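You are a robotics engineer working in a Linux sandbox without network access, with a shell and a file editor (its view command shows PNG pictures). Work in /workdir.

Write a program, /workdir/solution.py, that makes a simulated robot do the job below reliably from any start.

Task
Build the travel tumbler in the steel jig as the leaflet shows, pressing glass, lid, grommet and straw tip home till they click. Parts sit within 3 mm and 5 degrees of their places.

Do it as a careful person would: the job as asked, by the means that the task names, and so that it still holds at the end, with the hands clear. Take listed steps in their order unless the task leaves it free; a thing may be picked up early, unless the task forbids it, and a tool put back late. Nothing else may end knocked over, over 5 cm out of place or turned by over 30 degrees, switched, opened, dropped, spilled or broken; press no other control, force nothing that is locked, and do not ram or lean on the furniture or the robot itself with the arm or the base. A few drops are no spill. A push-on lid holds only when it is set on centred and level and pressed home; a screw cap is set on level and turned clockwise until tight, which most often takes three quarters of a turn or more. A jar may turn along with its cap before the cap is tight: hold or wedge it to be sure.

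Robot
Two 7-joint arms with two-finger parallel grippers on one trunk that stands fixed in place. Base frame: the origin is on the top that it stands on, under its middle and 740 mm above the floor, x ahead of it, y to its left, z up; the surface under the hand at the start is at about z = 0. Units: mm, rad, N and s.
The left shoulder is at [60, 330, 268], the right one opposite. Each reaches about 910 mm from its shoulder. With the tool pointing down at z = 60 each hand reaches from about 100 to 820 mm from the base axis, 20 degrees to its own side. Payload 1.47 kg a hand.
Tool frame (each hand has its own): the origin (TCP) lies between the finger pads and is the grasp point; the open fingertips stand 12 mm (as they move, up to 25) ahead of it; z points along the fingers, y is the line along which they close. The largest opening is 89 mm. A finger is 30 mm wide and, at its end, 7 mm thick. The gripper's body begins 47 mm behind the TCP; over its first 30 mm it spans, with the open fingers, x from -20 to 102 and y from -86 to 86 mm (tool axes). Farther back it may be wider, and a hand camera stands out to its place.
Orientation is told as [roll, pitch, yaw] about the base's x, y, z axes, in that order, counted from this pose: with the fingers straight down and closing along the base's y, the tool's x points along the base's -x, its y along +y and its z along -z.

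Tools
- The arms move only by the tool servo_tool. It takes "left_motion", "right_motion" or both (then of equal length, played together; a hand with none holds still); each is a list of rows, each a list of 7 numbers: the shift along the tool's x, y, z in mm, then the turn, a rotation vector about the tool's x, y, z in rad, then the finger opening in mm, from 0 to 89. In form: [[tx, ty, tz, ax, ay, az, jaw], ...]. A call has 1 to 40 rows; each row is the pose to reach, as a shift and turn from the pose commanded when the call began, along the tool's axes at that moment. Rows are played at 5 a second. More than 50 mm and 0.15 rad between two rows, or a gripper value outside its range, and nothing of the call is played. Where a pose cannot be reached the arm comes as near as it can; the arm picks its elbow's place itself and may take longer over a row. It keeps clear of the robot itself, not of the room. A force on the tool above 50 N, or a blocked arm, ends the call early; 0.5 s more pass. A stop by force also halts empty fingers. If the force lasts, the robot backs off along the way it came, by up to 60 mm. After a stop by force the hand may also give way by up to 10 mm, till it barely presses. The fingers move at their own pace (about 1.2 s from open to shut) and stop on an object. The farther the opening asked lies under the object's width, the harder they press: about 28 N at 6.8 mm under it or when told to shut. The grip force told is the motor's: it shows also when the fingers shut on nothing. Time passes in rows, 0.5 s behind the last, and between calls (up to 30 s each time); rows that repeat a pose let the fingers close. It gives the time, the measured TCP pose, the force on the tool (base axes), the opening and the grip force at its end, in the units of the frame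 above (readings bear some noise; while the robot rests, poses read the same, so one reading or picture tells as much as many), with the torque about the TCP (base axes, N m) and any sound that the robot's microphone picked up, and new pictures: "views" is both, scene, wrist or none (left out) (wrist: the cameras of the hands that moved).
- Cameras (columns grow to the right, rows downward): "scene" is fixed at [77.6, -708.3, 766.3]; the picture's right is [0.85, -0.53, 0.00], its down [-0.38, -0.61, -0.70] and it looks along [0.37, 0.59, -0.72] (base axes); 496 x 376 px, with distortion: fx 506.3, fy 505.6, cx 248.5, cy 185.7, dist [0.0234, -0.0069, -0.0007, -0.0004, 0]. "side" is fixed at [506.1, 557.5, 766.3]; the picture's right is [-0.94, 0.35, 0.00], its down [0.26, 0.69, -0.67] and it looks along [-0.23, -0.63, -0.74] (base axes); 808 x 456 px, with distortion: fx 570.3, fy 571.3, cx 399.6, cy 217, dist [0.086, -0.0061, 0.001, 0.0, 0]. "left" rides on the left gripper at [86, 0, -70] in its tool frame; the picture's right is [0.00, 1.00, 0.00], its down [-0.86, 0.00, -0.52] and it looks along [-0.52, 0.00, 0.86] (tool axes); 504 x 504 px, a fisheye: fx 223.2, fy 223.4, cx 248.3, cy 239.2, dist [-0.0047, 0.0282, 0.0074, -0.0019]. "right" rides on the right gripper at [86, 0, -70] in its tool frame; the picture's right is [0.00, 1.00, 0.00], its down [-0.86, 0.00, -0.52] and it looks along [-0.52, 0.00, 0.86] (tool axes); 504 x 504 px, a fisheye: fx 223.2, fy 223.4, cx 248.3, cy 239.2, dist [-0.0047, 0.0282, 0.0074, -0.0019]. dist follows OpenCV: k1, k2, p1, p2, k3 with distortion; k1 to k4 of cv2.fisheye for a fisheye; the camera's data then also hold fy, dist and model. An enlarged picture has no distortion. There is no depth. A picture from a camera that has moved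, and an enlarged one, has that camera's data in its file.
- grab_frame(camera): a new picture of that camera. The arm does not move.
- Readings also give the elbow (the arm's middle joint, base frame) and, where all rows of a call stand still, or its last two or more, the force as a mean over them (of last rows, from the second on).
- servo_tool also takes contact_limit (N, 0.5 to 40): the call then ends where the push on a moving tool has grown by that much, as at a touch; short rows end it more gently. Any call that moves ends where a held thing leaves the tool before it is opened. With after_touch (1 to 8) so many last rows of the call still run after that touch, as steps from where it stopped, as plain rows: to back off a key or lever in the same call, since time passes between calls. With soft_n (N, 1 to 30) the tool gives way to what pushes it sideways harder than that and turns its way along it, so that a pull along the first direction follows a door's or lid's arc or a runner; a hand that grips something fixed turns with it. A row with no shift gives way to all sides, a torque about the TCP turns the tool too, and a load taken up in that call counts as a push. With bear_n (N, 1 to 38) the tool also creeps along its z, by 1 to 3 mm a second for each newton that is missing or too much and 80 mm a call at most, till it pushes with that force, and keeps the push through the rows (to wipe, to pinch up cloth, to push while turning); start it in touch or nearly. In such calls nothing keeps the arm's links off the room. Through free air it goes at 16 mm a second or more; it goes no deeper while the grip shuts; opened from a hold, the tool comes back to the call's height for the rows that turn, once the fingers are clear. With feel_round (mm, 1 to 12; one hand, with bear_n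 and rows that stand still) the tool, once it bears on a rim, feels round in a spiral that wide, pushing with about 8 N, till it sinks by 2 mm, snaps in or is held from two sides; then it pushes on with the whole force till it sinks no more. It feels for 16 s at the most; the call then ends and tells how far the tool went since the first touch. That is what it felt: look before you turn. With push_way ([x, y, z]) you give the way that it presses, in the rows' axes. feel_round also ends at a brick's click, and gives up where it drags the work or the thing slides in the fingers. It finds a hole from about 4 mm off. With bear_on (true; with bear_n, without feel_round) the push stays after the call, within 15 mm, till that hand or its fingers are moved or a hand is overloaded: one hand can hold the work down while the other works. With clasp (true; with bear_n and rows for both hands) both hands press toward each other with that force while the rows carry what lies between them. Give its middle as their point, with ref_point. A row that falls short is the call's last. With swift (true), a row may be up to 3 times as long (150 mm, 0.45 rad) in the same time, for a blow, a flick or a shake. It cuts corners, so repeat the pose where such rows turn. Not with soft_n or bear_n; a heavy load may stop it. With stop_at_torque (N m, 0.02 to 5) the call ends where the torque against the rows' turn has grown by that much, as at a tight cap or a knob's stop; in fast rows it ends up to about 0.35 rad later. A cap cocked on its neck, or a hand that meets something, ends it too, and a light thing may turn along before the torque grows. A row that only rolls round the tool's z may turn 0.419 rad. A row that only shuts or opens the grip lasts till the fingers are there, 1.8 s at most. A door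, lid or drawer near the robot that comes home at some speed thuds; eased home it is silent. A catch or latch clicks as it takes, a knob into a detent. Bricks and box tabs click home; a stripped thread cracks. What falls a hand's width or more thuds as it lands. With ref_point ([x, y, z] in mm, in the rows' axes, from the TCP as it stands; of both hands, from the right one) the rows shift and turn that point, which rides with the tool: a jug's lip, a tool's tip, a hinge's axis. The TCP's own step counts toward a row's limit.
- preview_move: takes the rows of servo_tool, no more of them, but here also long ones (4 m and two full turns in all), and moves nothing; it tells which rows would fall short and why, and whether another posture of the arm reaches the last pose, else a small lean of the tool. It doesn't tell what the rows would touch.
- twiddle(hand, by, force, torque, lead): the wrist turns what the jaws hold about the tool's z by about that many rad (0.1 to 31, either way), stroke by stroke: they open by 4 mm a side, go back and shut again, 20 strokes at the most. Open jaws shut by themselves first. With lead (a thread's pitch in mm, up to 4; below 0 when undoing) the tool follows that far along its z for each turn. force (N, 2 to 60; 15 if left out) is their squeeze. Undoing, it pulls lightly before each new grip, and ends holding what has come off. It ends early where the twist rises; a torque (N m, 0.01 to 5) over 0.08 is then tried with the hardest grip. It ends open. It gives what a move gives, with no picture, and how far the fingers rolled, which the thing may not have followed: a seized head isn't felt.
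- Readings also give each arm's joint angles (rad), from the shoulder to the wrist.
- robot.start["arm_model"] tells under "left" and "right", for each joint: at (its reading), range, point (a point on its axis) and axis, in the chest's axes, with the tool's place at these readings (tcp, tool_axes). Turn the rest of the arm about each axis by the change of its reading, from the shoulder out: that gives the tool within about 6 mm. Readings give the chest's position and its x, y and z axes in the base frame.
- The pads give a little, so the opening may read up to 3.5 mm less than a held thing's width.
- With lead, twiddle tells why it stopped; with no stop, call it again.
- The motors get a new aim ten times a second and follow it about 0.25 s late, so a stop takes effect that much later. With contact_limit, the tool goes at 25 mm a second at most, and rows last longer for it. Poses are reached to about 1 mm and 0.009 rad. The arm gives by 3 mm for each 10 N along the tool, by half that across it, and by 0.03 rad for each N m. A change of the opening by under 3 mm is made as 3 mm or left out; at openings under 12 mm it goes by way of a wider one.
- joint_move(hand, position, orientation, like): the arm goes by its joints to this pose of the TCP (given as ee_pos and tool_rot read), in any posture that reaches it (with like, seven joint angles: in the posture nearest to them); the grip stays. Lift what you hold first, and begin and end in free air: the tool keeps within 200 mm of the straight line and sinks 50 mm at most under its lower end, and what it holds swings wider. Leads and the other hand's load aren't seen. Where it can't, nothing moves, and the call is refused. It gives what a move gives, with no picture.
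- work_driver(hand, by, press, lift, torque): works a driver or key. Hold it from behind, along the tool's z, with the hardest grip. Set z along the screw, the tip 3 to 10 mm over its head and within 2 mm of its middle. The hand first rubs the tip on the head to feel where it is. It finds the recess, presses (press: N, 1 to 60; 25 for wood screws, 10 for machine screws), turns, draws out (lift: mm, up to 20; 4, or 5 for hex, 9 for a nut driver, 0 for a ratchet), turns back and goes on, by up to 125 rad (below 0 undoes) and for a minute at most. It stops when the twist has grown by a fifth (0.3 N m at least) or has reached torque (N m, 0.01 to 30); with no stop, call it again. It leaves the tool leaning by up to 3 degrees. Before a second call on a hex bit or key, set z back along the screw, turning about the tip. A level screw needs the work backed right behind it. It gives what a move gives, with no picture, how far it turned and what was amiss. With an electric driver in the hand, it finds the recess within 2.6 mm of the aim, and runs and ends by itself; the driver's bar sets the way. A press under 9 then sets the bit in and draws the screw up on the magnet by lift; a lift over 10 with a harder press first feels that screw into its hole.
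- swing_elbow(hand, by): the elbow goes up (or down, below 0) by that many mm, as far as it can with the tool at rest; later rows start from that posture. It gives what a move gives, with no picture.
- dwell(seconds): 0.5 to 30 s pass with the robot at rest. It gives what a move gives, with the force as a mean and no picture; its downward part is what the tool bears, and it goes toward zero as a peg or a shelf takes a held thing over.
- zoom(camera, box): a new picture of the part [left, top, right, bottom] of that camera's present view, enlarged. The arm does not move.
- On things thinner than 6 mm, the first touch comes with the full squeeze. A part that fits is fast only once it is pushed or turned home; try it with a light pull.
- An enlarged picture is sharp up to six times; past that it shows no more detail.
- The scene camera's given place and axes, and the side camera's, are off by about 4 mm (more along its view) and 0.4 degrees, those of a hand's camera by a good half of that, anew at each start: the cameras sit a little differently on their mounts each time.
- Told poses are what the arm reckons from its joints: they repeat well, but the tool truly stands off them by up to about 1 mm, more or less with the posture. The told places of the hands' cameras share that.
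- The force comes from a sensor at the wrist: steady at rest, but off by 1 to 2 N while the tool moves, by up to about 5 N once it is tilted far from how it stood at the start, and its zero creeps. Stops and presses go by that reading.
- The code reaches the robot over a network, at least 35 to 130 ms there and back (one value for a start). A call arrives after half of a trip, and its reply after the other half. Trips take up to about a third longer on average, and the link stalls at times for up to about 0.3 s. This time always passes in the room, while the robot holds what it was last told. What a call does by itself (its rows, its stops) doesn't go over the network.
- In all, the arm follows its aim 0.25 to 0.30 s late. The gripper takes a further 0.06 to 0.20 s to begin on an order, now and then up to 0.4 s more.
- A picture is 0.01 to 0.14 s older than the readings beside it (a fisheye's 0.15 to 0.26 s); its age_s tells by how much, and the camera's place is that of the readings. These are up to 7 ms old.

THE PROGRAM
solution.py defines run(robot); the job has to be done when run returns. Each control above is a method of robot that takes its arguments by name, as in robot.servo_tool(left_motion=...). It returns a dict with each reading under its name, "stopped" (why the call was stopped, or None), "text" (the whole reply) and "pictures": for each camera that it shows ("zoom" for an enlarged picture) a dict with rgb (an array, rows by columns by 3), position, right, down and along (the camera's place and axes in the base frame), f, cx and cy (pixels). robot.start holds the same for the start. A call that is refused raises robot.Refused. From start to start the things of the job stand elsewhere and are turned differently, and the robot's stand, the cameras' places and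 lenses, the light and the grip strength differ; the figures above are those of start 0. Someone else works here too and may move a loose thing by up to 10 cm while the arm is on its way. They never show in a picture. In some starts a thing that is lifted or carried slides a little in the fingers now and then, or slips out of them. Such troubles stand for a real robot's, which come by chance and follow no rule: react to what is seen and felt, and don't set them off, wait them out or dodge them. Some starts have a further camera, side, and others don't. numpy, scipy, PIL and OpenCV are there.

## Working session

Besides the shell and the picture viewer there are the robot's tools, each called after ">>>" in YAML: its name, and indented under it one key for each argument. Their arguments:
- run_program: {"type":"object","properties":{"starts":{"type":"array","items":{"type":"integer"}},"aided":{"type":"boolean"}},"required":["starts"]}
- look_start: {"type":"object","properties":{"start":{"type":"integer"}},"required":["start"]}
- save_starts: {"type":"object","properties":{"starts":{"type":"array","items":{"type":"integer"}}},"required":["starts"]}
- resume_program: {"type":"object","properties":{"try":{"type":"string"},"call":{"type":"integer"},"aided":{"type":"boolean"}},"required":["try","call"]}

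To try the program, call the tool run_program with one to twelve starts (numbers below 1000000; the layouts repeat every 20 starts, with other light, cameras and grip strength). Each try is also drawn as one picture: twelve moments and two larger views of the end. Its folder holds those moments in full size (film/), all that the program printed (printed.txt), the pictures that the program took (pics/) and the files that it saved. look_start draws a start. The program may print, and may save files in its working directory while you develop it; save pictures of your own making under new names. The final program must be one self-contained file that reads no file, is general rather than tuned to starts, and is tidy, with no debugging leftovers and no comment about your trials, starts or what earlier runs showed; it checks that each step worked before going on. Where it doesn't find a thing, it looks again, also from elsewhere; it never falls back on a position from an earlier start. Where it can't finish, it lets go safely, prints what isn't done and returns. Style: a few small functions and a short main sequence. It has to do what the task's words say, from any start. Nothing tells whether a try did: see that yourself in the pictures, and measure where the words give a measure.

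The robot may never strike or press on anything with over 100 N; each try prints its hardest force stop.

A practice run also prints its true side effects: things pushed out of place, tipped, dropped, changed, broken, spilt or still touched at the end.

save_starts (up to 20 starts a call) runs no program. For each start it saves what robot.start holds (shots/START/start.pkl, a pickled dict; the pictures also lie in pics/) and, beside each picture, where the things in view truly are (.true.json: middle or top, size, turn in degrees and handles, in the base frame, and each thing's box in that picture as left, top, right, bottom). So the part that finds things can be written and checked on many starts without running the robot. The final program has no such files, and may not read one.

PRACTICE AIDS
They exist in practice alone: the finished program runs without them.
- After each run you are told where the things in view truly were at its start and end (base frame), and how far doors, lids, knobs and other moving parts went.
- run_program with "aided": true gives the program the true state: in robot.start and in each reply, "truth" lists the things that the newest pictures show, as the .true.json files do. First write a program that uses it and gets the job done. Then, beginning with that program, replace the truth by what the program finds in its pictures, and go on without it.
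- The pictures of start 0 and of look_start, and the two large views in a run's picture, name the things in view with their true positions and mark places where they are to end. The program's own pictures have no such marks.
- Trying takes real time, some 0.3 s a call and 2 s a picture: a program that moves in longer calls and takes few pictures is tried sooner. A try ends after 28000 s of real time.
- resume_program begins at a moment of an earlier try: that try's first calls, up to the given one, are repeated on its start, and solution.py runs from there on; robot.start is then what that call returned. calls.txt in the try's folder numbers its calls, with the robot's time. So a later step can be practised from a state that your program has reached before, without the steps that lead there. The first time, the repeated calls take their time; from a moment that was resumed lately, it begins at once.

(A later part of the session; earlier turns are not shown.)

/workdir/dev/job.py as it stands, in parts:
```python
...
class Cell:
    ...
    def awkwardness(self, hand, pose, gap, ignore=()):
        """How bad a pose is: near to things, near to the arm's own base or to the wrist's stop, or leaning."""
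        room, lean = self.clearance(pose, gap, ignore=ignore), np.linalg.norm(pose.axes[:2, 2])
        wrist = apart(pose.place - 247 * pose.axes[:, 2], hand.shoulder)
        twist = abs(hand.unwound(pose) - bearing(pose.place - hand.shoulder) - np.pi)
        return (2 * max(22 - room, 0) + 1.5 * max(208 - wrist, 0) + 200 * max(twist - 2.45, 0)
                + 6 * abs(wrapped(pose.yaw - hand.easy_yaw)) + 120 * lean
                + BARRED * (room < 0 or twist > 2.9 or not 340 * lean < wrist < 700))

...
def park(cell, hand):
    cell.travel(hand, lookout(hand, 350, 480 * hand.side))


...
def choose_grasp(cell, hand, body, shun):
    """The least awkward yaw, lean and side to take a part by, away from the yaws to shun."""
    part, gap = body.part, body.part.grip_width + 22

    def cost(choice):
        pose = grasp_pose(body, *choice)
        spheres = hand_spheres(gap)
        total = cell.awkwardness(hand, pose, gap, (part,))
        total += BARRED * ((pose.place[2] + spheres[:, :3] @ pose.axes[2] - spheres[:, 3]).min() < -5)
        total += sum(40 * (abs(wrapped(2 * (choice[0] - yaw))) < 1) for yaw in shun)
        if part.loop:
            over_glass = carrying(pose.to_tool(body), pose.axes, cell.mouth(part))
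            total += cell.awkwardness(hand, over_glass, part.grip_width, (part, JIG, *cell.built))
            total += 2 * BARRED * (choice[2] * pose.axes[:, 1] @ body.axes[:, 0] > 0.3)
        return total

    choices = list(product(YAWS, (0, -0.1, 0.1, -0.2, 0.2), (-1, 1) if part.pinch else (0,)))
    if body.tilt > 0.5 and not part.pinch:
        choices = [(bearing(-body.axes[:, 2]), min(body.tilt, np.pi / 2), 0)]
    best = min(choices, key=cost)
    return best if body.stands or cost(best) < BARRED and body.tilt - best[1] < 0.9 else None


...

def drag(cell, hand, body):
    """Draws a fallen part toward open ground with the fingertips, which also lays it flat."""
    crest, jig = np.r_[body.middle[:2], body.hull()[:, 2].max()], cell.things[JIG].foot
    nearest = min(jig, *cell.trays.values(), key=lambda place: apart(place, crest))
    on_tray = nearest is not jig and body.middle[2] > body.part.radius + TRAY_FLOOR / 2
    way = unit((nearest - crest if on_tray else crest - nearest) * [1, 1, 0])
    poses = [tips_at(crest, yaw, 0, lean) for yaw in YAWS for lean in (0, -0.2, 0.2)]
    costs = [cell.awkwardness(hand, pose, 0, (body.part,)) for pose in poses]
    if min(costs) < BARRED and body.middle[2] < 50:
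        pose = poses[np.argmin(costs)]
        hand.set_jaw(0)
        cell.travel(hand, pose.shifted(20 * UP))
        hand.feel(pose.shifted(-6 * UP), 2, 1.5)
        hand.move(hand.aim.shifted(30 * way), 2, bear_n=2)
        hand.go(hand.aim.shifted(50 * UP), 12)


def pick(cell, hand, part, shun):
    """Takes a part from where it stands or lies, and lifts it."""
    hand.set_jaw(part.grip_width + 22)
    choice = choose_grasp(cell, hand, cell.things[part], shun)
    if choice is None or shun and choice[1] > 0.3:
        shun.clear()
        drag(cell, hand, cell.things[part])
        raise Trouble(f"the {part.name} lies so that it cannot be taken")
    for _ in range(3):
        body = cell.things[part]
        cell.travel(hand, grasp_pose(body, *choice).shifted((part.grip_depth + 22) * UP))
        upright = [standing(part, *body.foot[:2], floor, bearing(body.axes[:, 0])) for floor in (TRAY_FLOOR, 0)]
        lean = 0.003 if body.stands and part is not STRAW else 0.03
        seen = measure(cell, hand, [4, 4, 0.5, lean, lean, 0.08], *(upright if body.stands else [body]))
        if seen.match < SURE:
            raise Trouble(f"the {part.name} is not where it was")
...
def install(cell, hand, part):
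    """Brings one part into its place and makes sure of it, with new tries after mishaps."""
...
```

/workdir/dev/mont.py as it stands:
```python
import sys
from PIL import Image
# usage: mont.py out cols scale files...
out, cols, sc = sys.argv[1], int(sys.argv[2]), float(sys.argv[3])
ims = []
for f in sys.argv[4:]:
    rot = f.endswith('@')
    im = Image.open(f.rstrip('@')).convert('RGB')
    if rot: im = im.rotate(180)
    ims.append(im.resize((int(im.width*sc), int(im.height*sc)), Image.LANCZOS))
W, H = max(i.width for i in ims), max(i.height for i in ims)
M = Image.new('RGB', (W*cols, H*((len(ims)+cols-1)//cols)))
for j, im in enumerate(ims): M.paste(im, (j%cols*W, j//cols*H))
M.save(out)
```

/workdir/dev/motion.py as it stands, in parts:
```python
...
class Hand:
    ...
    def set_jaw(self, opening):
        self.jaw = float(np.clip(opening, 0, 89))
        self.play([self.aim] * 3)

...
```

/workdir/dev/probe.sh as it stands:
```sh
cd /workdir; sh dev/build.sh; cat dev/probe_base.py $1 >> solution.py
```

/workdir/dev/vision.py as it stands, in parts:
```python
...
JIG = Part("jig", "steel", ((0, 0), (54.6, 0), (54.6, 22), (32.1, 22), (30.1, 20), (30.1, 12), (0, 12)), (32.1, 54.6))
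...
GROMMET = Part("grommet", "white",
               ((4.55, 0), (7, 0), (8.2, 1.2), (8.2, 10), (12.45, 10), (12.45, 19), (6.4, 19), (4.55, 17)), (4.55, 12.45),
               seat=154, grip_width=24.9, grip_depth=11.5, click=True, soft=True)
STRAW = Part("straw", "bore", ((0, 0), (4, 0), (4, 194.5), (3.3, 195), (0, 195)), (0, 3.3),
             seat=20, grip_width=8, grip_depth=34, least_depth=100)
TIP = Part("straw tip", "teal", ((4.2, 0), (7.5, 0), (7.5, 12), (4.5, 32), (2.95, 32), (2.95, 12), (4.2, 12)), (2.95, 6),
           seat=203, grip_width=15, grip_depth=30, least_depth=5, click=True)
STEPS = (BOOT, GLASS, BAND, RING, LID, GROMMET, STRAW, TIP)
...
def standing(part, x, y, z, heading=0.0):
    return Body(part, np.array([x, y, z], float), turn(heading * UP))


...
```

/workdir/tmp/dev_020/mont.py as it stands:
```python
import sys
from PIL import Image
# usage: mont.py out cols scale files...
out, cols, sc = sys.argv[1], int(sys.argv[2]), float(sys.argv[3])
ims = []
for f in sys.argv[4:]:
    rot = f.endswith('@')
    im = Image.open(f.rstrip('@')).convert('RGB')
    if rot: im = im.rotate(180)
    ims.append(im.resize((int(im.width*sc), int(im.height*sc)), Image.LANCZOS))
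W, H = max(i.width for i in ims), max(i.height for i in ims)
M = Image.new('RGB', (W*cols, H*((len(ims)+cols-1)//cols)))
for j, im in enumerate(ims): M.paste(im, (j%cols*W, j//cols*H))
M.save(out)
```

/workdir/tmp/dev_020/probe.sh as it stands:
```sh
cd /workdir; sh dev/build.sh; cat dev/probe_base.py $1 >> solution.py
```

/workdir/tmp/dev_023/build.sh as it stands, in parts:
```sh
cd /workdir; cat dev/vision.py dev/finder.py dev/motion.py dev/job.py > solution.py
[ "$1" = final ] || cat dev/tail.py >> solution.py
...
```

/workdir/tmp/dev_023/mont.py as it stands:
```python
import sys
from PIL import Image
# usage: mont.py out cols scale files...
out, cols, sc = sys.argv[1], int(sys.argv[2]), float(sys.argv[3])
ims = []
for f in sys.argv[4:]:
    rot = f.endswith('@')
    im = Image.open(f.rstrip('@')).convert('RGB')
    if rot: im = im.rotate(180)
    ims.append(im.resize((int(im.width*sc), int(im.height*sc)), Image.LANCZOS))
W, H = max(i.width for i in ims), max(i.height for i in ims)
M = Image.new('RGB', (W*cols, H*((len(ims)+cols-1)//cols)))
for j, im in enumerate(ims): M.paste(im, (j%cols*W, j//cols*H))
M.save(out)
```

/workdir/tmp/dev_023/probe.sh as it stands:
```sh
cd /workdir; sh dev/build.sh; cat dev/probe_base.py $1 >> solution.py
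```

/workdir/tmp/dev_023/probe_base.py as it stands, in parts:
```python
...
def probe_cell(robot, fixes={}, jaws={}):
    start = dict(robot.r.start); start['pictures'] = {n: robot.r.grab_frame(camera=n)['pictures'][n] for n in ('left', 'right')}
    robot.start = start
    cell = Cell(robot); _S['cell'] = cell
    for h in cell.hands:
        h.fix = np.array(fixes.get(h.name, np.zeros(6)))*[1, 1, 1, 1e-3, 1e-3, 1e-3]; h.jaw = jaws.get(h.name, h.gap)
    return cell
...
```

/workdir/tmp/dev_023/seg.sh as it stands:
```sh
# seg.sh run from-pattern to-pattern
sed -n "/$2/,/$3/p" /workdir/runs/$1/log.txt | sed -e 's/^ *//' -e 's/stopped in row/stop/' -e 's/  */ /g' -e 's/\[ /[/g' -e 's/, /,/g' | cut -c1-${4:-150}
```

>>> run_program:
  starts: [140,141,142,143,144,145,146,147]
  aided: true

```text
start 140: the program ran to its end; ended at 1000 s after 663 calls; force stops 0; side effects: none; picture: runs/035_start140/film.png
truly, at the start (base frame, mm): steel jig middle [343.0, -47.0, 11.0], turned 84.0 degrees; silicone boot middle [262.0, 152.0, 19.0], turned 71.0 degrees; cork band middle [366.0, 116.0, 26.0], turned 71.0 degrees; carry ring middle [292.0, 239.0, 11.0], turned 131.0 degrees; long steel straw middle [385.0, -354.0, 103.0], turned 88.0 degrees; slim tumbler glass middle [396.0, 205.0, 70.0], turned 71.0 degrees; tumbler lid middle [388.0, -262.0, 19.0], turned 88.0 degrees; straw grommet middle [278.0, -259.0, 15.0], turned 88.0 degrees; straw tip middle [275.0, -351.0, 21.0], turned 88.0 degrees; tumbler leaflet middle [590.0, -90.0, 133.0], turned -90.0 degrees; red lid tray middle [332.0, -308.0, 15.0], turned -92.0 degrees; tea towel middle [490.0, -599.0, 23.0], its own corners [[623.0, -512.0, 22.0], [606.0, -596.0, 1.0],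 [393.0, -636.0, 1.0], [513.0, -572.0, 45.0]], 24% lying open; red body tray middle [329.0, 178.0, 7.0], turned -109.0 degrees
truly, at the end (base frame, mm): steel jig middle [343.0, -47.0, 11.0], turned 84.0 degrees; silicone boot middle [343.0, -47.0, 26.0], turned 71.0 degrees; cork band middle [343.0, -46.0, 95.0], turned 74.0 degrees; carry ring middle [343.0, -58.0, 122.0], turned -89.0 degrees; long steel straw middle [342.0, -47.0, 118.0], turned 81.0 degrees; slim tumbler glass middle [343.0, -47.0, 81.0], turned 71.0 degrees; tumbler lid middle [343.0, -47.0, 151.0], turned 87.0 degrees; straw grommet middle [343.0, -47.0, 164.0], turned 91.0 degrees; straw tip middle [111.0, 252.0, 7.0], turned 109.0 degrees; tea towel middle [490.0, -599.0, 23.0], its own corners [[623.0, -512.0, 22.0], [606.0, -596.0, 1.0], [393.0, -636.0, 1.0], [513.0, -572.0, 45.0]], 24% lying open; red lid tray middle [332.0, -308.0, 15.0], turned -92.0 degrees; red body tray middle [329.0, 178.0, 7.0], turned -109.0 degrees
Trying again: the straw tip slipped out of the fingers
Trying again: the straw tip does not sit in its place
Trying again: the straw tip does not sit in its place
Trying again: the straw tip does not sit in its place
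Trying again: the straw tip does not sit in its place
Trying again: the straw tip does not sit in its place
Trying again: the straw tip does not sit in its place
Trying again: the straw tip does not sit in its place
Stopped: the straw tip could not be put in its place. Not done: straw tip.

start 141: the program ran to its end; ended at 671 s after 370 calls; force stops 0; side effects: none; picture: runs/035_start141/film.png
truly, at the start (base frame, mm): steel jig middle [200.0, 73.0, 11.0], turned 96.0 degrees; silicone boot middle [232.0, 242.0, 19.0], turned 91.0 degrees; cork band middle [342.0, 244.0, 26.0], turned 91.0 degrees; carry ring middle [230.0, 335.0, 11.0], turned 151.0 degrees; long steel straw middle [349.0, -251.0, 103.0], turned 91.0 degrees; slim tumbler glass middle [340.0, 338.0, 70.0], turned 91.0 degrees; tumbler lid middle [348.0, -159.0, 19.0], turned 91.0 degrees; straw grommet middle [238.0, -160.0, 15.0], turned 91.0 degrees; straw tip middle [239.0, -252.0, 21.0], turned 91.0 degrees; tumbler leaflet middle [563.0, 52.0, 133.0], turned -91.0 degrees; red lid tray middle [294.0, -207.0, 15.0], turned -89.0 degrees; tea towel middle [440.0, -499.0, 23.0], its own corners [[573.0, -412.0, 22.0], [556.0, -496.0, 1.0], [343.0, -536.0, 1.0], [464.0, -472.0, 45.0]], 24% lying open; red body tray middle [286.0, 290.0, 7.0], turned -89.0 degrees
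truly, at the end (base frame, mm): steel jig middle [200.0, 73.0, 11.0], turned 96.0 degrees; silicone boot middle [201.0, 74.0, 26.0], turned 120.0 degrees; cork band middle [201.0, 73.0, 95.0], turned 91.0 degrees; carry ring middle [200.0, 63.0, 122.0], turned -90.0 degrees; long steel straw middle [201.0, 74.0, 118.0], turned 91.0 degrees; slim tumbler glass middle [201.0, 74.0, 81.0], turned 91.0 degrees; tumbler lid middle [201.0, 74.0, 151.0], turned 90.0 degrees; straw grommet middle [201.0, 74.0, 164.0], turned 90.0 degrees; straw tip middle [201.0, 74.0, 220.0], turned -26.0 degrees; tea towel middle [440.0, -499.0, 23.0], its own corners [[573.0, -412.0, 22.0], [556.0, -496.0, 1.0], [343.0, -536.0, 1.0], [464.0, -472.0, 45.0]], 24% lying open; red body tray middle [286.0, 290.0, 7.0], turned -89.0 degrees; red lid tray middle [293.0, -207.0, 15.0], turned -89.0 degrees
Trying again: the straw tip slipped out of the fingers
Trying again: the straw tip is not where it was
The tumbler is built.

start 142: the program ran to its end; ended at 687 s after 337 calls; force stops 0; side effects: none; picture: runs/035_start142/film.png
truly, at the start (base frame, mm): steel jig middle [278.0, 48.0, 11.0], turned -41.0 degrees; silicone boot middle [286.0, 234.0, 19.0], turned 100.0 degrees; cork band middle [394.0, 252.0, 26.0], turned 100.0 degrees; carry ring middle [270.0, 325.0, 11.0], turned 160.0 degrees; long steel straw middle [391.0, -249.0, 103.0], turned 88.0 degrees; slim tumbler glass middle [379.0, 345.0, 70.0], turned 100.0 degrees; tumbler lid middle [393.0, -157.0, 19.0], turned 88.0 degrees; straw grommet middle [283.0, -154.0, 15.0], turned 88.0 degrees; straw tip middle [281.0, -246.0, 21.0], turned 88.0 degrees; tumbler leaflet middle [591.0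, 15.0, 133.0], turned -85.0 degrees; red lid tray middle [337.0, -202.0, 15.0], turned -92.0 degrees; red body tray middle [332.0, 289.0, 7.0], turned -80.0 degrees; tea towel middle [490.0, -499.0, 23.0], its own corners [[623.0, -412.0, 22.0], [606.0, -496.0, 1.0], [393.0, -536.0, 1.0], [514.0, -472.0, 45.0]], 24% lying open
truly, at the end (base frame, mm): steel jig middle [278.0, 48.0, 11.0], turned -41.0 degrees; silicone boot middle [278.0, 47.0, 26.0], turned 104.0 degrees; cork band middle [278.0, 47.0, 95.0], turned 101.0 degrees; carry ring middle [278.0, 37.0, 122.0], turned -87.0 degrees; long steel straw middle [391.0, -249.0, 103.0], turned 88.0 degrees; slim tumbler glass middle [278.0, 47.0, 81.0], turned 101.0 degrees; tumbler lid middle [278.0, 47.0, 151.0], turned 88.0 degrees; straw grommet middle [297.0, -202.0, 15.0], turned 34.0 degrees; straw tip middle [281.0, -246.0, 21.0], turned 88.0 degrees; tea towel middle [490.0, -499.0, 23.0], its own corners [[623.0, -412.0, 22.0], [606.0, -496.0, 1.0], [393.0, -536.0, 1.0], [514.0, -472.0, 45.0]], 24% lying open; red body tray middle [332.0, 289.0, 7.0], turned -80.0 degrees; red lid tray middle [337.0, -202.0, 15.0], turned -92.0 degrees
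Trying again: the grommet is not where it was
Trying again: the grommet is not where it was
Trying again: the grommet lies so that it cannot be taken
Trying again: the grommet lies so that it cannot be taken
Trying again: the grommet lies so that it cannot be taken
Trying again: the grommet lies so that it cannot be taken
Trying again: the grommet lies so that it cannot be taken
Trying again: the grommet lies so that it cannot be taken
Stopped: the grommet could not be put in its place. Not done: grommet, straw, straw tip.

start 143: the program ran to its end; ended at 787 s after 391 calls; force stops 0; side effects: none; picture: runs/035_start143/film.png
truly, at the start (base frame, mm): steel jig middle [226.0, 146.0, 11.0], turned 136.0 degrees; silicone boot middle [232.0, 347.0, 19.0], turned 93.0 degrees; cork band middle [342.0, 352.0, 26.0], turned 93.0 degrees; carry ring middle [228.0, 439.0, 11.0], turned 153.0 degrees; long steel straw middle [357.0, -187.0, 103.0], turned 91.0 degrees; slim tumbler glass middle [338.0, 446.0, 70.0], turned 93.0 degrees; tumbler lid middle [356.0, -95.0, 19.0], turned 91.0 degrees; straw grommet middle [246.0, -96.0, 15.0], turned 91.0 degrees; straw tip middle [247.0, -188.0, 21.0], turned 91.0 degrees; tumbler leaflet middle [548.0, 171.0, 133.0], turned -95.0 degrees; red lid tray middle [301.0, -143.0, 15.0], turned -89.0 degrees; red body tray middle [285.0, 396.0, 7.0], turned -87.0 degrees; tea towel middle [440.0, -399.0, 23.0], its own corners [[573.0, -312.0, 22.0], [556.0, -396.0, 1.0], [343.0, -436.0, 1.0], [463.0, -372.0, 45.0]], 24% lying open
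truly, at the end (base frame, mm): steel jig middle [226.0, 146.0, 11.0], turned 136.0 degrees; silicone boot middle [226.0, 146.0, 26.0], turned 115.0 degrees; cork band middle [226.0, 146.0, 95.0], turned 95.0 degrees; carry ring middle [225.0, 135.0, 122.0], turned -92.0 degrees; long steel straw middle [225.0, 146.0, 118.0], turned 91.0 degrees; slim tumbler glass middle [226.0, 146.0, 81.0], turned 93.0 degrees; tumbler lid middle [226.0, 146.0, 151.0], turned 91.0 degrees; straw grommet middle [226.0, 146.0, 164.0], turned 90.0 degrees; straw tip middle [216.0, -199.0, 12.0], turned 126.0 degrees; tea towel middle [440.0, -399.0, 23.0], its own corners [[573.0, -312.0, 22.0], [556.0, -396.0, 1.0], [343.0, -436.0, 1.0], [463.0, -372.0, 45.0]], 24% lying open; red body tray middle [285.0, 396.0, 7.0], turned -87.0 degrees; tumbler leaflet middle [548.0, 171.0, 133.0], turned -95.0 degrees
Trying again: the straw tip slipped out of the fingers
Trying again: the straw tip is not where it was
Trying again: the straw tip lies so that it cannot be taken
Trying again: the straw tip lies so that it cannot be taken
Trying again: the straw tip lies so that it cannot be taken
Trying again: the right arm did not get where it was sent
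Trying again: the right arm did not get where it was sent
Trying again: the right arm did not get where it was sent
Stopped: the straw tip could not be put in its place. Not done: straw tip.

start 144: the program ran to its end; ended at 663 s after 364 calls; force stops 0; side effects: none; picture: runs/035_start144/film.png
truly, at the start (base frame, mm): steel jig middle [286.0, -123.0, 11.0], turned -170.0 degrees; silicone boot middle [288.0, 133.0, 19.0], turned 84.0 degrees; cork band middle [397.0, 122.0, 26.0], turned 84.0 degrees; carry ring middle [297.0, 226.0, 11.0], turned 144.0 degrees; long steel straw middle [406.0, -378.0, 103.0], turned 91.0 degrees; slim tumbler glass middle [407.0, 215.0, 70.0], turned 84.0 degrees; tumbler lid middle [405.0, -286.0, 19.0], turned 91.0 degrees; straw grommet middle [295.0, -287.0, 15.0], turned 91.0 degrees; straw tip middle [296.0, -379.0, 21.0], turned 91.0 degrees; tea towel middle [490.0, -599.0, 23.0], its own corners [[623.0, -512.0, 22.0], [606.0, -596.0, 1.0], [393.0, -636.0, 1.0], [514.0, -572.0, 45.0]], 24% lying open; red lid tray middle [351.0, -334.0, 15.0], turned -89.0 degrees; tumbler leaflet middle [605.0, -32.0, 133.0], turned -88.0 degrees; red body tray middle [347.0, 174.0, 7.0], turned -96.0 degrees
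truly, at the end (base frame, mm): steel jig middle [286.0, -123.0, 11.0], turned -170.0 degrees; silicone boot middle [287.0, -123.0, 26.0], turned 76.0 degrees; cork band middle [286.0, -123.0, 95.0], turned 81.0 degrees; carry ring middle [287.0, -134.0, 122.0], turned -91.0 degrees; long steel straw middle [287.0, -122.0, 118.0], turned 90.0 degrees; slim tumbler glass middle [287.0, -123.0, 81.0], turned 83.0 degrees; tumbler lid middle [287.0, -123.0, 151.0], turned 91.0 degrees; straw grommet middle [287.0, -123.0, 164.0], turned 125.0 degrees; straw tip middle [287.0, -122.0, 220.0], turned 98.0 degrees; red lid tray middle [351.0, -334.0, 15.0], turned -89.0 degrees; tea towel middle [490.0, -599.0, 23.0], its own corners [[623.0, -512.0, 22.0], [606.0, -596.0, 1.0], [393.0, -636.0, 1.0], [514.0, -572.0, 45.0]], 24% lying open; red body tray middle [347.0, 174.0, 7.0], turned -96.0 degrees
Trying again: the straw tip slipped out of the fingers
Trying again: the straw tip is not where it was
The tumbler is built.

start 145: the program ran to its end; ended at 804 s after 426 calls; force stops 1, the hardest at 50 N; side effects: none; picture: runs/035_start145/film.png
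truly, at the start (base frame, mm): steel jig middle [362.0, 47.0, 11.0], turned -152.0 degrees; silicone boot middle [290.0, 215.0, 19.0], turned 85.0 degrees; cork band middle [400.0, 206.0, 26.0], turned 85.0 degrees; carry ring middle [298.0, 307.0, 11.0], turned 145.0 degrees; long steel straw middle [391.0, -257.0, 103.0], turned 87.0 degrees; slim tumbler glass middle [407.0, 300.0, 70.0], turned 85.0 degrees; tumbler lid middle [395.0, -165.0, 19.0], turned 87.0 degrees; straw grommet middle [285.0, -160.0, 15.0], turned 87.0 degrees; straw tip middle [281.0, -252.0, 21.0], turned 87.0 degrees; tumbler leaflet middle [592.0, 63.0, 133.0], turned -90.0 degrees; red lid tray middle [338.0, -210.0, 15.0], turned -93.0 degrees; tea towel middle [490.0, -499.0, 23.0], its own corners [[623.0, -412.0, 22.0], [606.0, -496.0, 1.0], [393.0, -536.0, 1.0], [514.0, -472.0, 45.0]], 24% lying open; red body tray middle [349.0, 257.0, 7.0], turned -95.0 degrees
truly, at the end (base frame, mm): steel jig middle [362.0, 47.0, 11.0], turned -152.0 degrees; silicone boot middle [362.0, 48.0, 26.0], turned 89.0 degrees; cork band middle [363.0, 48.0, 95.0], turned 82.0 degrees; carry ring middle [363.0, 36.0, 122.0], turned -90.0 degrees; long steel straw middle [362.0, 48.0, 118.0], turned 87.0 degrees; slim tumbler glass middle [363.0, 48.0, 81.0], turned 81.0 degrees; tumbler lid middle [363.0, 48.0, 151.0], turned 87.0 degrees; straw grommet middle [363.0, 48.0, 164.0], turned 90.0 degrees; straw tip middle [250.0, -252.0, 12.0], turned 103.0 degrees; tea towel middle [490.0, -499.0, 23.0], its own corners [[623.0, -412.0, 22.0], [606.0, -496.0, 1.0], [393.0, -536.0, 1.0], [514.0, -472.0, 45.0]], 24% lying open; red body tray middle [349.0, 257.0, 7.0], turned -95.0 degrees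; red lid tray middle [338.0, -210.0, 15.0], turned -93.0 degrees
Trying again: the straw tip slipped out of the fingers
Trying again: the straw tip is not where it was
Trying again: the straw tip lies so that it cannot be taken
Trying again: the straw tip lies so that it cannot be taken
Trying again: the straw tip lies so that it cannot be taken
Trying again: the straw tip lies so that it cannot be taken
Trying again: the straw tip lies so that it cannot be taken
Trying again: the straw tip lies so that it cannot be taken
Stopped: the straw tip could not be put in its place. Not done: straw tip.

start 146: the program ran to its end; ended at 604 s after 322 calls; force stops 0; side effects: none; picture: runs/035_start146/film.png
truly, at the start (base frame, mm): steel jig middle [293.0, 4.0, 11.0], turned -14.0 degrees; silicone boot middle [278.0, 231.0, 19.0], turned 91.0 degrees; cork band middle [388.0, 233.0, 26.0], turned 91.0 degrees; carry ring middle [277.0, 324.0, 11.0], turned 151.0 degrees; long steel straw middle [398.0, -266.0, 103.0], turned 94.0 degrees; slim tumbler glass middle [387.0, 327.0, 70.0], turned 91.0 degrees; tumbler lid middle [392.0, -174.0, 19.0], turned 94.0 degrees; straw grommet middle [282.0, -181.0, 15.0], turned 94.0 degrees; straw tip middle [288.0, -273.0, 21.0], turned 94.0 degrees; tea towel middle [490.0, -499.0, 23.0], its own corners [[623.0, -412.0, 22.0], [606.0, -496.0, 1.0], [393.0, -536.0, 1.0], [513.0, -472.0, 45.0]], 24% lying open; tumbler leaflet middle [587.0, -5.0, 133.0], turned -92.0 degrees; red body tray middle [333.0, 279.0, 7.0], turned -89.0 degrees; red lid tray middle [340.0, -224.0, 15.0], turned -86.0 degrees
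truly, at the end (base frame, mm): steel jig middle [293.0, 4.0, 11.0], turned -14.0 degrees; silicone boot middle [293.0, 4.0, 26.0], turned 36.0 degrees; cork band middle [293.0, 4.0, 95.0], turned 89.0 degrees; carry ring middle [292.0, -8.0, 122.0], turned -89.0 degrees; long steel straw middle [292.0, 3.0, 118.0], turned 102.0 degrees; slim tumbler glass middle [293.0, 4.0, 81.0], turned 91.0 degrees; tumbler lid middle [293.0, 4.0, 151.0], turned 94.0 degrees; straw grommet middle [293.0, 4.0, 164.0], turned 90.0 degrees; straw tip middle [294.0, 4.0, 219.0], turned 95.0 degrees; tea towel middle [490.0, -499.0, 23.0], its own corners [[623.0, -412.0, 22.0], [606.0, -496.0, 1.0], [393.0, -536.0, 1.0], [513.0, -472.0, 45.0]], 24% lying open; red body tray middle [333.0, 279.0, 7.0], turned -89.0 degrees; red lid tray middle [341.0, -224.0, 15.0], turned -86.0 degrees
Trying again: the boot is not where it was
Trying again: the straw tip slipped out of the fingers
The tumbler is built.

start 147: the program ran to its end; ended at 675 s after 338 calls; force stops 0; side effects: none; picture: runs/035_start147/film.png
truly, at the start (base frame, mm): steel jig middle [243.0, 47.0, 11.0], turned -21.0 degrees; silicone boot middle [232.0, 219.0, 19.0], turned 84.0 degrees; cork band middle [341.0, 207.0, 26.0], turned 84.0 degrees; carry ring middle [242.0, 311.0, 11.0], turned 144.0 degrees; long steel straw middle [347.0, -241.0, 103.0], turned 90.0 degrees; slim tumbler glass middle [351.0, 300.0, 70.0], turned 84.0 degrees; tumbler lid middle [348.0, -149.0, 19.0], turned 90.0 degrees; straw grommet middle [238.0, -148.0, 15.0], turned 90.0 degrees; straw tip middle [237.0, -240.0, 21.0], turned 90.0 degrees; tumbler leaflet middle [550.0, 54.0, 133.0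], turned -89.0 degrees; tea towel middle [440.0, -499.0, 23.0], its own corners [[573.0, -412.0, 22.0], [556.0, -496.0, 1.0], [343.0, -536.0, 1.0], [464.0, -472.0, 45.0]], 24% lying open; red lid tray middle [293.0, -195.0, 15.0], turned -90.0 degrees; red body tray middle [291.0, 259.0, 7.0], turned -96.0 degrees
truly, at the end (base frame, mm): steel jig middle [243.0, 47.0, 11.0], turned -21.0 degrees; silicone boot middle [243.0, 47.0, 26.0], turned 83.0 degrees; cork band middle [244.0, 46.0, 95.0], turned 83.0 degrees; carry ring middle [244.0, 35.0, 122.0], turned -91.0 degrees; long steel straw middle [244.0, 46.0, 118.0], turned 88.0 degrees; slim tumbler glass middle [243.0, 47.0, 81.0], turned 83.0 degrees; tumbler lid middle [243.0, 47.0, 151.0], turned 89.0 degrees; straw grommet middle [243.0, 47.0, 164.0], turned 88.0 degrees; straw tip middle [243.0, 47.0, 219.0], turned -79.0 degrees; tea towel middle [440.0, -499.0, 23.0], its own corners [[573.0, -412.0, 22.0], [556.0, -496.0, 1.0], [343.0, -536.0, 1.0], [464.0, -472.0, 45.0]], 24% lying open; red body tray middle [291.0, 259.0, 7.0], turned -96.0 degrees; red lid tray middle [293.0, -195.0, 15.0], turned -90.0 degrees
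Trying again: the boot is not where it was
Trying again: the straw tip slipped out of the fingers
Trying again: the straw tip is not where it was
The tumbler is built.
```

```bash
cd /workdir; sed -n '/install right grommet/,$p' runs/035_start142/log.txt | grep -v '^ *\. \|TILTED' | sed -e 's/^ *//' -e 's/  */ /g' | cut -c1-150 | head -62
```

```text
> install right grommet call 196
> pick right grommet () call 196
> choose_grasp right grommet@[ 285. -153. 14.5] t0 m0.00 () call 197
< choose_grasp (4.71,0,0)
WATCH moved grommet [283.0, -154.0, 15.0] [297.0, -202.0, 15.0]
fit grommet m0.00 mid [ 289.5 -158.7 14.6] moved [ 4.5 -5.7 0.1] tilt [ 0. -0.] ERR [-7.5 43.3 -0.4] T 64 35.0 #200 0.1s
fit grommet m0.01 mid [ 287.1 -161.1 9.6] moved [ 2.1 -8.1 0.1] tilt [0. 0.] ERR [-9.9 40.9 -5.4] T 64 35.0 #200 0.1s
! pick Trouble the grommet is not where it was
PRINT Trying again: the grommet is not where it was
> recover right grommet False call 200
> locate right grommet False call 201
> search right (grommet) 0.55 call 201
likeliest grommet [ 298.2 -200.9 0. ] 0.77
< search (grommet)
> pick right grommet () call 206
> choose_grasp right grommet@[ 298.2 -200.9 14.5] t0 m0.00 () call 207
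< choose_grasp (4.71,0,0)
fit grommet m0.22 mid [ 300. -202.5 14.4] moved [ 1.8 -1.7 -0.1] tilt [ 0. -0.] ERR [ 3. -0.5 -0.6] T 65 35.0 #211 0.1s
fit grommet m0.18 mid [ 300.2 -192.6 9.5] moved [ 2. 8.3 -0. ] tilt [ 0. -0.] ERR [ 3.2 9.4 -5.5] T 65 35.0 #211 0.1s
! pick Trouble the grommet is not where it was
PRINT Trying again: the grommet is not where it was
> recover right grommet True call 211
> locate right grommet True call 212
> search right (grommet) 0.22 call 212
likeliest grommet [ 297.6 -200.9 0. ] 0.82
< search (grommet)
> examine right grommet@[ 297.6 -200.9 14.5] t0 m0.00 call 217
fit grommet m0.29 mid [ 300.3 -205.3 18.6] moved [ 2.7 -4.4 4.1] tilt [-6.6 1.6] ERR [ 3.3 -3.3 3.6] T 65 35.0 #224 0.4s
fit grommet m0.40 mid [ 301.6 -206.7 19.5] moved [ 1.4 -1.4 0.9] tilt [ -8.5 -10. ] ERR [ 4.6 -4.7 4.5] T 65 35.0 #224 0.2s
fit grommet m0.29 mid [ 301.9 -204.8 16.3] moved [ 0.3 1.9 -3.3] tilt [ 1.4 -5.5] ERR [ 4.9 -2.8 1.3] T 65 35.0 #224 0.2s
fit grommet m0.31 mid [ 300.8 -205.9 17.9] moved [-1.1 -1.1 1.7] tilt [ 3.4 -11.9] ERR [ 3.8 -3.9 2.9] T 65 35.0 #224 0.2s
fit grommet m0.41 mid [ 301.1 -205.5 17.8] moved [ 0.3 0.4 -0.1] tilt [ 1.7 -20. ] ERR [ 4.1 -3.5 2.8] T 65 35.0 #224 0.2s
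fit grommet m0.36 mid [ 300.7 -204.7 17.1] moved [-0.4 0.8 -0.7] tilt [15.8 -7.8] ERR [ 3.7 -2.7 2.1] T 65 35.0 #224 0.2s
fit grommet m0.87 mid [ 297.3 -200.9 14.4] moved [ 0.1 0.1 -0.4] tilt [ 30. -42.8] ERR [ 0.3 1.1 -0.6] T 65 35.0 #224 0.4s
fit grommet m0.89 mid [ 298. -200.8 14.4] moved [0.7 0.1 0.1] tilt [ 30.3 -42.7] ERR [ 1. 1.2 -0.6] T 65 35.0 #224 0.3s
fit grommet m0.92 mid [ 297.2 -200.9 14.4] moved [-0.8 -0.1 -0. ] tilt [ 29.6 -43.3] ERR [ 0.2 1.1 -0.6] T 65 35.0 #224 0.2s
fit grommet m0.88 mid [ 297.3 -200.9 14.3] moved [ 0.1 0. -0.2] tilt [ 29.8 -42.9] ERR [ 0.3 1.1 -0.7] T 65 35.0 #224 0.2s
fit grommet m0.89 mid [ 298. -200.7 14.3] moved [0.7 0.1 0.1] tilt [ 30. -42.9] ERR [ 1. 1.3 -0.7] T 65 35.0 #224 0.3s
fit grommet m0.90 mid [ 297.2 -200.9 14.6] moved [-0.8 -0.2 0.2] tilt [ 29.7 -43.2] ERR [ 0.2 1.1 -0.4] T 65 35.0 #224 0.2s
fit grommet m0.32 mid [ 299.6 -204.9 17.4] moved [ 2.4 -3.9 2.6] tilt [-17.9 38.2] ERR [ 2.6 -2.9 2.4] T 65 35.0 #224 0.4s
fit grommet m0.34 mid [ 300.3 -206.2 19.3] moved [ 0.7 -1.3 1.9] tilt [-9.7 38.2] ERR [ 3.3 -4.2 4.3] T 65 35.0 #224 0.3s
fit grommet m0.28 mid [ 300.5 -205.3 20.2] moved [0.2 0.9 0.9] tilt [-14.8 33.1] ERR [ 3.5 -3.3 5.2] T 65 35.0 #224 0.2s
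fit grommet m0.30 mid [ 299.6 -205.9 20.6] moved [-1. -0.6 0.4] tilt [-9.3 31.2] ERR [ 2.6 -3.9 5.6] T 65 35.0 #224 0.2s
fit grommet m0.30 mid [ 301.5 -207.5 20.6] moved [ 1.9 -1.6 0. ] tilt [-3.5 28.4] ERR [ 4.5 -5.5 5.6] T 65 35.0 #224 0.3s
fit grommet m0.26 mid [ 300.9 -205.4 21. ] moved [-0.6 2.1 0.4] tilt [-17.5 29.4] ERR [ 3.9 -3.4 6. ] T 65 35.0 #224 0.2s
< examine grommet@[ 297.2 -200.9 14.6] t66 m0.89
> pick right grommet () call 224
> choose_grasp right grommet@[ 297.2 -200.9 14.6] t66 m0.89 () call 225
> drag right grommet@[ 297.2 -200.9 14.6] t66 m0.89 call 225
! pick Trouble the grommet lies so that it cannot be taken
PRINT Trying again: the grommet lies so that it cannot be taken
> recover right grommet True call 232
> locate right grommet True call 233
> search right (grommet) 0.22 call 233
likeliest grommet [ 297.4 -200.4 0. ] 0.81
< search (grommet)
> examine right grommet@[ 297.4 -200.4 14.5] t0 m0.00 call 238
fit grommet m0.31 mid [ 301.7 -206.1 17.1] moved [ 4.3 -5.7 2.6] tilt [-10.8 6.1] ERR [ 4.7 -4.1 2.1] T 65 34.0 #244 0.4s
fit grommet m0.41 mid [ 301.5 -206.4 18.3] moved [-0.2 -0.3 1.2] tilt [-6.5 -8.7] ERR [ 4.5 -4.4 3.3] T 65 34.0 #244 0.2s
fit grommet m0.32 mid [ 302.9 -205. 17.8] moved [ 1.4 1.4 -0.5] tilt [ 4.4 -6. ] ERR [ 5.9 -3. 2.8] T 65 34.0 #244 0.2s
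fit grommet m0.30 mid [ 301.3 -206. 17.2] moved [-1.6 -1. -0.6] tilt [ 4. -11.7] ERR [ 4.3 -4. 2.2] T 65 34.0 #244 0.2s
fit grommet m0.38 mid [ 300.9 -205.3 17.4] moved [-0.5 0.6 0.2] tilt [ 0.6 -18.8] ERR [ 3.9 -3.3 2.4] T 65 34.0 #244 0.2s
```

```bash
cd /workdir && sed -n '/DROP straw/,$p' runs/035_start145/log.txt | grep -A9 '> drag\|< examine' | grep '> drag\|< examine\|stop\|^ *\. r 1[5-7] ' | sed -e 's/^ *//' -e 's/  */ /g' -e 's/stopped in row/stop/' -e 's/straw tip/tip/' | cut -c1-210 | head -24; echo; sed -n '/DROP straw/,$p' runs/035_start143/log.txt | grep -B1 '< examine\|! ' | grep -v 'TILTED\|^fit\|^--' | sed -e 's/^ *//' -e 's/  */ /g' -e 's/straw tip/tip/' | cut -c1-250 | grep -v '^fit' | head -24
```

```text
< examine tip@[ 251.6 -250.6 13.7] t94 m0.71
> drag right tip@[ 251.6 -250.6 13.7] t94 m0.71 call 308
. r 14 t568 [252.9, -250.8, 43.7] [ -0.1 -0.4 -90. ] F [-0.3, 0.2, 0.6] gap 0.0 23.2 e544 stop 14 (right hand)
. r 17 t572 [281.5, -241.2, 41.1] [ -0.1 -0.4 -90. ] F [-0.3, 0.2, -0.2] gap 0.0 23.0 e559 
< examine tip@[ 250.1 -250.6 10.6] t100 m0.70
> drag right tip@[ 250.1 -250.6 10.6] t100 m0.70 call 329
. r 15 t613 [250.6, -251.8, 43.8] [ -0.1 -0.3 -89.9] F [-0.3, -0.1, -0.2] gap 0.0 22.4 e541 stop 14 (right hand)
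. r 17 t617 [279.4, -241.5, 42.3] [ 0. -0.3 -89.9] F [0.3, 0.3, 1.0] gap 0.0 22.5 e558 
< examine tip@[ 249.6 -251.6 10.1] t100 m0.72
> drag right tip@[ 249.6 -251.6 10.1] t100 m0.72 call 351
. r 15 t658 [250.3, -252.3, 43.9] [ 0. -0.3 -89.9] F [-0.5, 0.1, -0.2] gap 0.0 22.9 e540 stop 14 (right hand)
. r 16 t662 [277.3, -241.9, 43.1] [ -0.1 -0.3 -89.9] F [-0.5, 0.0, -0.2] gap 0.0 22.7 e556 
< examine tip@[ 250.8 -251.6 11.9] t92 m0.71
> drag right tip@[ 250.8 -251.6 11.9] t92 m0.71 call 372
. r 14 t702 [250.9, -252.4, 43.7] [ -0.1 -0.3 -89.9] F [-0.6, 0.2, 0.5] gap 0.0 23.1 e539 stop 12 (right hand)
. r 17 t705 [267.4, -245.8, 44.8] [ 0. -0.3 -89.9] F [0.8, 0.6, 1.5] gap 0.0 22.4 e548 stops so far: 1, the hardest at 50 N | stop 11 (right hand): the force on the tool passed its limit at 50 N (the readings a
. r 6 t707 [267.4, -245.6, 93.7] [ 0. -0.3 -89.9] F [-0.3, 0.2, -0.5] gap 0.0 23.0 e519 stops so far: 1, the hardest at 50 N
< examine tip@[ 250.9 -252.2 12.1] t95 m0.71
. r 3 t726 [373.8, -413.1, 329.3] [ 0. -0.3 -89.8] F [-0.2, -0.1, -0.5] gap 36.7 0.0 e506 stops so far: 1, the hardest at 50 N
> drag right tip@[ 250.9 -252.2 12.1] t95 m0.71 call 393
. r 3 t728 [373.8, -413.1, 329.2] [ 0. -0.3 -89.8] F [-0.4, 0.0, -0.5] gap 0.0 22.3 e506 stops so far: 1, the hardest at 50 N
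. r 7 t730 [250.2, -252.1, 328.8] [ 0. -0.4 -89.8] F [-0.3, 0.0, -0.4] gap 0.0 22.5 e472 stops so far: 1, the hardest at 50 N
. r 27 t736 [250.4, -253.1, 193.9] [ -0.1 -0.3 -89.9] F [-0.3, 0.0, -0.4] gap 0.0 23.1 e458 stops so far: 1, the hardest at 50 N
. r 27 t742 [250.0, -253.9, 65.7] [ -0.1 -0.3 -89.9] F [-0.4, 0.0, -0.3] gap 0.0 22.7 e516 stops so far: 1, the hardest at 50 N

. r 3 t485 [248.4, -190.6, 279.8] [ 0. 0.7 -90.1] F [0.2, 0.0, 0.2] gap 6.0 0.0 e493 
! line_up Trouble the tip slipped out of the fingers
! insert Trouble the tip slipped out of the fingers
! pick Trouble the tip is not where it was
< examine tip@[ 213.6 -196.8 8.6] t99 m0.74
. r 6 t552 [187.4, -212.1, 88.0] [ -0.1 -0.1 -89.9] F [0.3, 0.1, -0.3] gap 0.0 22.7 e236 
! pick Trouble the tip lies so that it cannot be taken
< examine tip@[ 215.1 -196.6 12.2] t94 m0.69
. r 6 t599 [241.2, -182.7, 91.6] [ -0.1 -0.2 -89.9] F [0.4, 0.0, 0.1] gap 0.0 22.6 e452 
! pick Trouble the tip lies so that it cannot be taken
< examine tip@[ 215.1 -197.5 11.1] t94 m0.72
. r 6 t645 [240.7, -182.9, 90.8] [ -0.1 -0.2 -89.9] F [-0.1, 0.3, -0.1] gap 0.0 22.7 e447 
! pick Trouble the tip lies so that it cannot be taken
< examine tip@[ 217.2 -199.9 12.7] t94 m0.73
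. r 2 t686 [215.8, -202.4, 92.9] [-0.2 -3.6 57.6] F [0.1, 0.3, 0.1] gap 36.9 0.2 e468 right hand out of reach, approached as far as the arm can: row 1 (row 1: the arm would meet the robot's body; short by 20.0 mm and 0.035 rad)
! pick Trouble the right arm did not get where it was sent
< examine tip@[ 217.2 -199.8 11.5] t95 m0.71
. r 2 t731 [217.4, -200.6, 92.3] [ 0.1 -4.2 57.8] F [0.2, 0.0, 0.1] gap 36.9 0.2 e470 right hand out of reach, approached as far as the arm can: row 1 (row 1: joint 4, 7 at its end (1 is at the shoulder); short by 21.0 mm and 0.052 rad)
! pick Trouble the right arm did not get where it was sent
< examine tip@[ 217.1 -199.6 11.3] t94 m0.74
. r 2 t775 [215.5, -201.1, 92.1] [-0.1 -3.8 57.9] F [0.0, 0.1, 0.2] gap 36.9 0.1 e469 right hand out of reach, approached as far as the arm can: row 1 (row 1: the arm would meet the robot's body; short by 20.0 mm and 0.052 rad)
! pick Trouble the right arm did not get where it was sent
PRINT Trying again: the right arm did not get where it was sent
! install Trouble the tip could not be put in its place
```

```bash
cd /workdir && for f in runs/02[0-9]*/log.txt runs/03*/log.txt; do awk -v f=$(echo $f | cut -d/ -f2) '/DROP/{d[$2]=1; d[$3]=1} /WATCH moved/{ if (!($3 in d) && !($3 in s)) {s[$3]=1; w=$3; line=$0; n=3} } n>0 && /^ *fit/ && index($0, w) {match($0,/ T [0-9]+/); sub(/^ *WATCH moved /,"",line); print f, line, substr($0,RSTART,RLENGTH); n=0}' $f; done | sed -e 's/\.0//g' | awk '{k=$2 $3 $4; split($1,a,"_"); k=a[2] $2; if (!(k in s)) print; s[k]=1}'; grep -h 'not where' runs/027*/printed.txt
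```

```text
022_start11 boot [355, 109, 65] [343, 110, 65]  T 0
022_start12 boot [280, 167, 19] [302, 188, 19]  T 0
022_start3 boot [214, 171, 65] [238, 170, 65]  T 1
022_start4 boot [286, -97, 65] [275, -96, 65]  T 0
022_start6 boot [280, 31, 65] [304, 31, 65]  T 0
022_start7 boot [232, 219, 19] [258, 203, 19]  T 0
023_start4 band [397, 122, 26] [375, 205, 26]  T 0
024_start32 lid [392, -223, 19] [342, -215, 19]  T 0
024_start36 band [402, 273, 26] [411, 339, 26]  T 0
024_start38 grommet [241, -134, 15] [214, -188, 15]  T 0
024_start39 boot [271, 233, 19] [312, 250, 19]  T 0
025_start45 boot [290, 215, 19] [316, 199, 19]  T 0
025_start47 band [341, 207, 26] [348, 291, 26]  T 0
025_start52 ring [282, 260, 11] [277, 264, 11]  T 0
026_start66 ring [277, 324, 11] [310, 305, 11]  T 0
026_start68 lid [390, -266, 19] [331, -291, 19]  T 0
026_start70 jig [287, 7, 11] [267, -40, 11]  T 0
028_start100 band [366, 116, 26] [394, 184, 26]  T 0
030_start62 lid [393, -157, 19] [342, -200, 19]  T 0
030_start64 boot [288, 133, 19] [318, 132, 19]  T 0
030_start65 jig [362, 47, 11] [301, 33, 11]  T 0
030_start67 lid [348, -149, 19] [272, -195, 19]  T 0
030_start68 jig [310, -114, 11] [268, -151, 11]  T 0
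032_start123 band [342, 352, 26] [331, 432, 26]  T 0
032_start125 band [400, 206, 26] [362, 249, 26]  T 0
032_start127 grommet [238, -148, 15] [208, -203, 15]  T 0
032_start131 lid [340, -108, 19] [310, -170, 19]  T 0
035_start142 grommet [283, -154, 15] [297, -202, 15]  T 64
035_start146 boot [278, 231, 19] [260, 255, 19]  T 0
035_start147 boot [232, 219, 19] [260, 207, 19]  T 0
Trying again: the carry ring is not where it was
Trying again: the boot is not where it was
Trying again: the boot is not where it was
Trying again: the cork band is not where it was
```

```bash
cd /workdir && sed -n '/install right grommet/,/PRINT/p' runs/035_start142/log.txt | sed -e 's/^ *//' -e 's/  */ /g' | cut -c1-130; python dev/mont.py tmp/m.jpg 2 0.8 runs/035_start142/fit200_grommet.jpg runs/035_start142/fit211_grommet.jpg
```

```text
> install right grommet call 196
> pick right grommet () call 196
. r 3 t382 [278.4, 47.2, 213.8] [ 0. -0.1 -90. ] F [0.4, 0.3, -0.2] gap 46.8 0.0 e565 
> choose_grasp right grommet@[ 285. -153. 14.5] t0 m0.00 () call 197
< choose_grasp (4.71,0,0)
. r 7 t384 [284.3, -152.8, 213.7] [ 0. 0. -90.1] F [0.3, 0.1, -0.3] gap 46.8 0.0 e530 
. r 30 t391 [285.5, -152.7, 71.3] [ 0. -0.1 -90.1] F [0.3, 0.1, -0.1] gap 46.8 0.0 e562 
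WATCH moved grommet [283.0, -154.0, 15.0] [297.0, -202.0, 15.0]
TILTED grommet [297.0, -202.0, 15.0] 64 35.0
fit grommet m0.00 mid [ 289.5 -158.7 14.6] moved [ 4.5 -5.7 0.1] tilt [ 0. -0.] ERR [-7.5 43.3 -0.4] T 64 35.0 #200 0.1s
fit grommet m0.01 mid [ 287.1 -161.1 9.6] moved [ 2.1 -8.1 0.1] tilt [0. 0.] ERR [-9.9 40.9 -5.4] T 64 35.0 #200 0.1s
! pick Trouble the grommet is not where it was
PRINT Trying again: the grommet is not where it was
```

View /workdir/tmp/m.jpg

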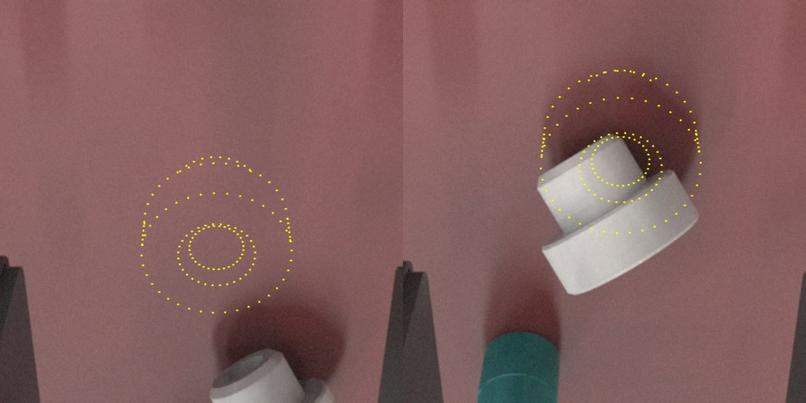

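```bash
cd /workdir && python - <<'EOF'
def sub(path, old, new, n=1):
    s = open(path).read(); assert s.count(old) == n, (path, old, s.count(old)); open(path, 'w').write(s.replace(old, new))
s = open('dev/job.py').read()
a, b = s.index('def drag('), s.index('def pick(')
open('dev/job.py', 'w').write(s[:a] + s[b:])
sub('dev/job.py', '''    hand.set_jaw(part.grip_width + 22)
    choice = choose_grasp(cell, hand, cell.things[part], shun)
    if choice is None or shun and choice[1] > 0.3:
        shun.clear()
        drag(cell, hand, cell.things[part])
        raise''', '''    hand.set_jaw(part.grip_width + (22 if cell.things[part].stands else 10))
    choice = choose_grasp(cell, hand, cell.things[part], shun)
    if choice is None:
        raise''')
sub('dev/job.py', "    part, gap = body.part, body.part.grip_width + 22\n", "    part, gap = body.part, hand.jaw\n")
sub('dev/job.py', "BARRED * (room < 0 or", "BARRED * (room < -3 or")
EOF
grep 'fix' runs/035_start142/log.txt
cat > dev/q6.py <<'EOF'
def probe(robot):
    cell = probe_cell(robot, {'right': FIX})
    left, right = cell.hands
    cell.things[JIG] = standing(JIG, *XY, 0)
    for part in STEPS[:5]:
        cell.things[part] = standing(part, *XY, part.seat, -np.pi/2); cell.built.append(part)
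    cell.link.clicks = 2
    cell.things.update({GROMMET: standing(GROMMET, 285, -153, 5), STRAW: standing(STRAW, 392, -249, 5), TIP: standing(TIP, 282, -246, 5)})
    cell.trays = {left: np.array([332., 289, 0]), right: np.array([337., -202, 0])}
    cell.leaflet = np.array([[570., -205, 0], [532, 233, 0]])
    for part in STEPS[5:]:
        install(cell, right, part)
    park(cell, right)
EOF
```

```text
   fix [-0.1 -0.1 -4.   3.1 -3.7  0.9] jig [279.4  49.1   0. ]
   fix [-0.5 -0.3 -1.2 -0.8 -2.1 -1.4] jig [278.   48.8   0. ]
```

```bash
cd /workdir && echo 'FIX = [-0.5, -0.3, -1.2, -0.8, -2.1, -1.4]; XY = (278, 48.3)' >> dev/q6.py && sh dev/probe.sh dev/q6.py
```

```text
(no output)
```

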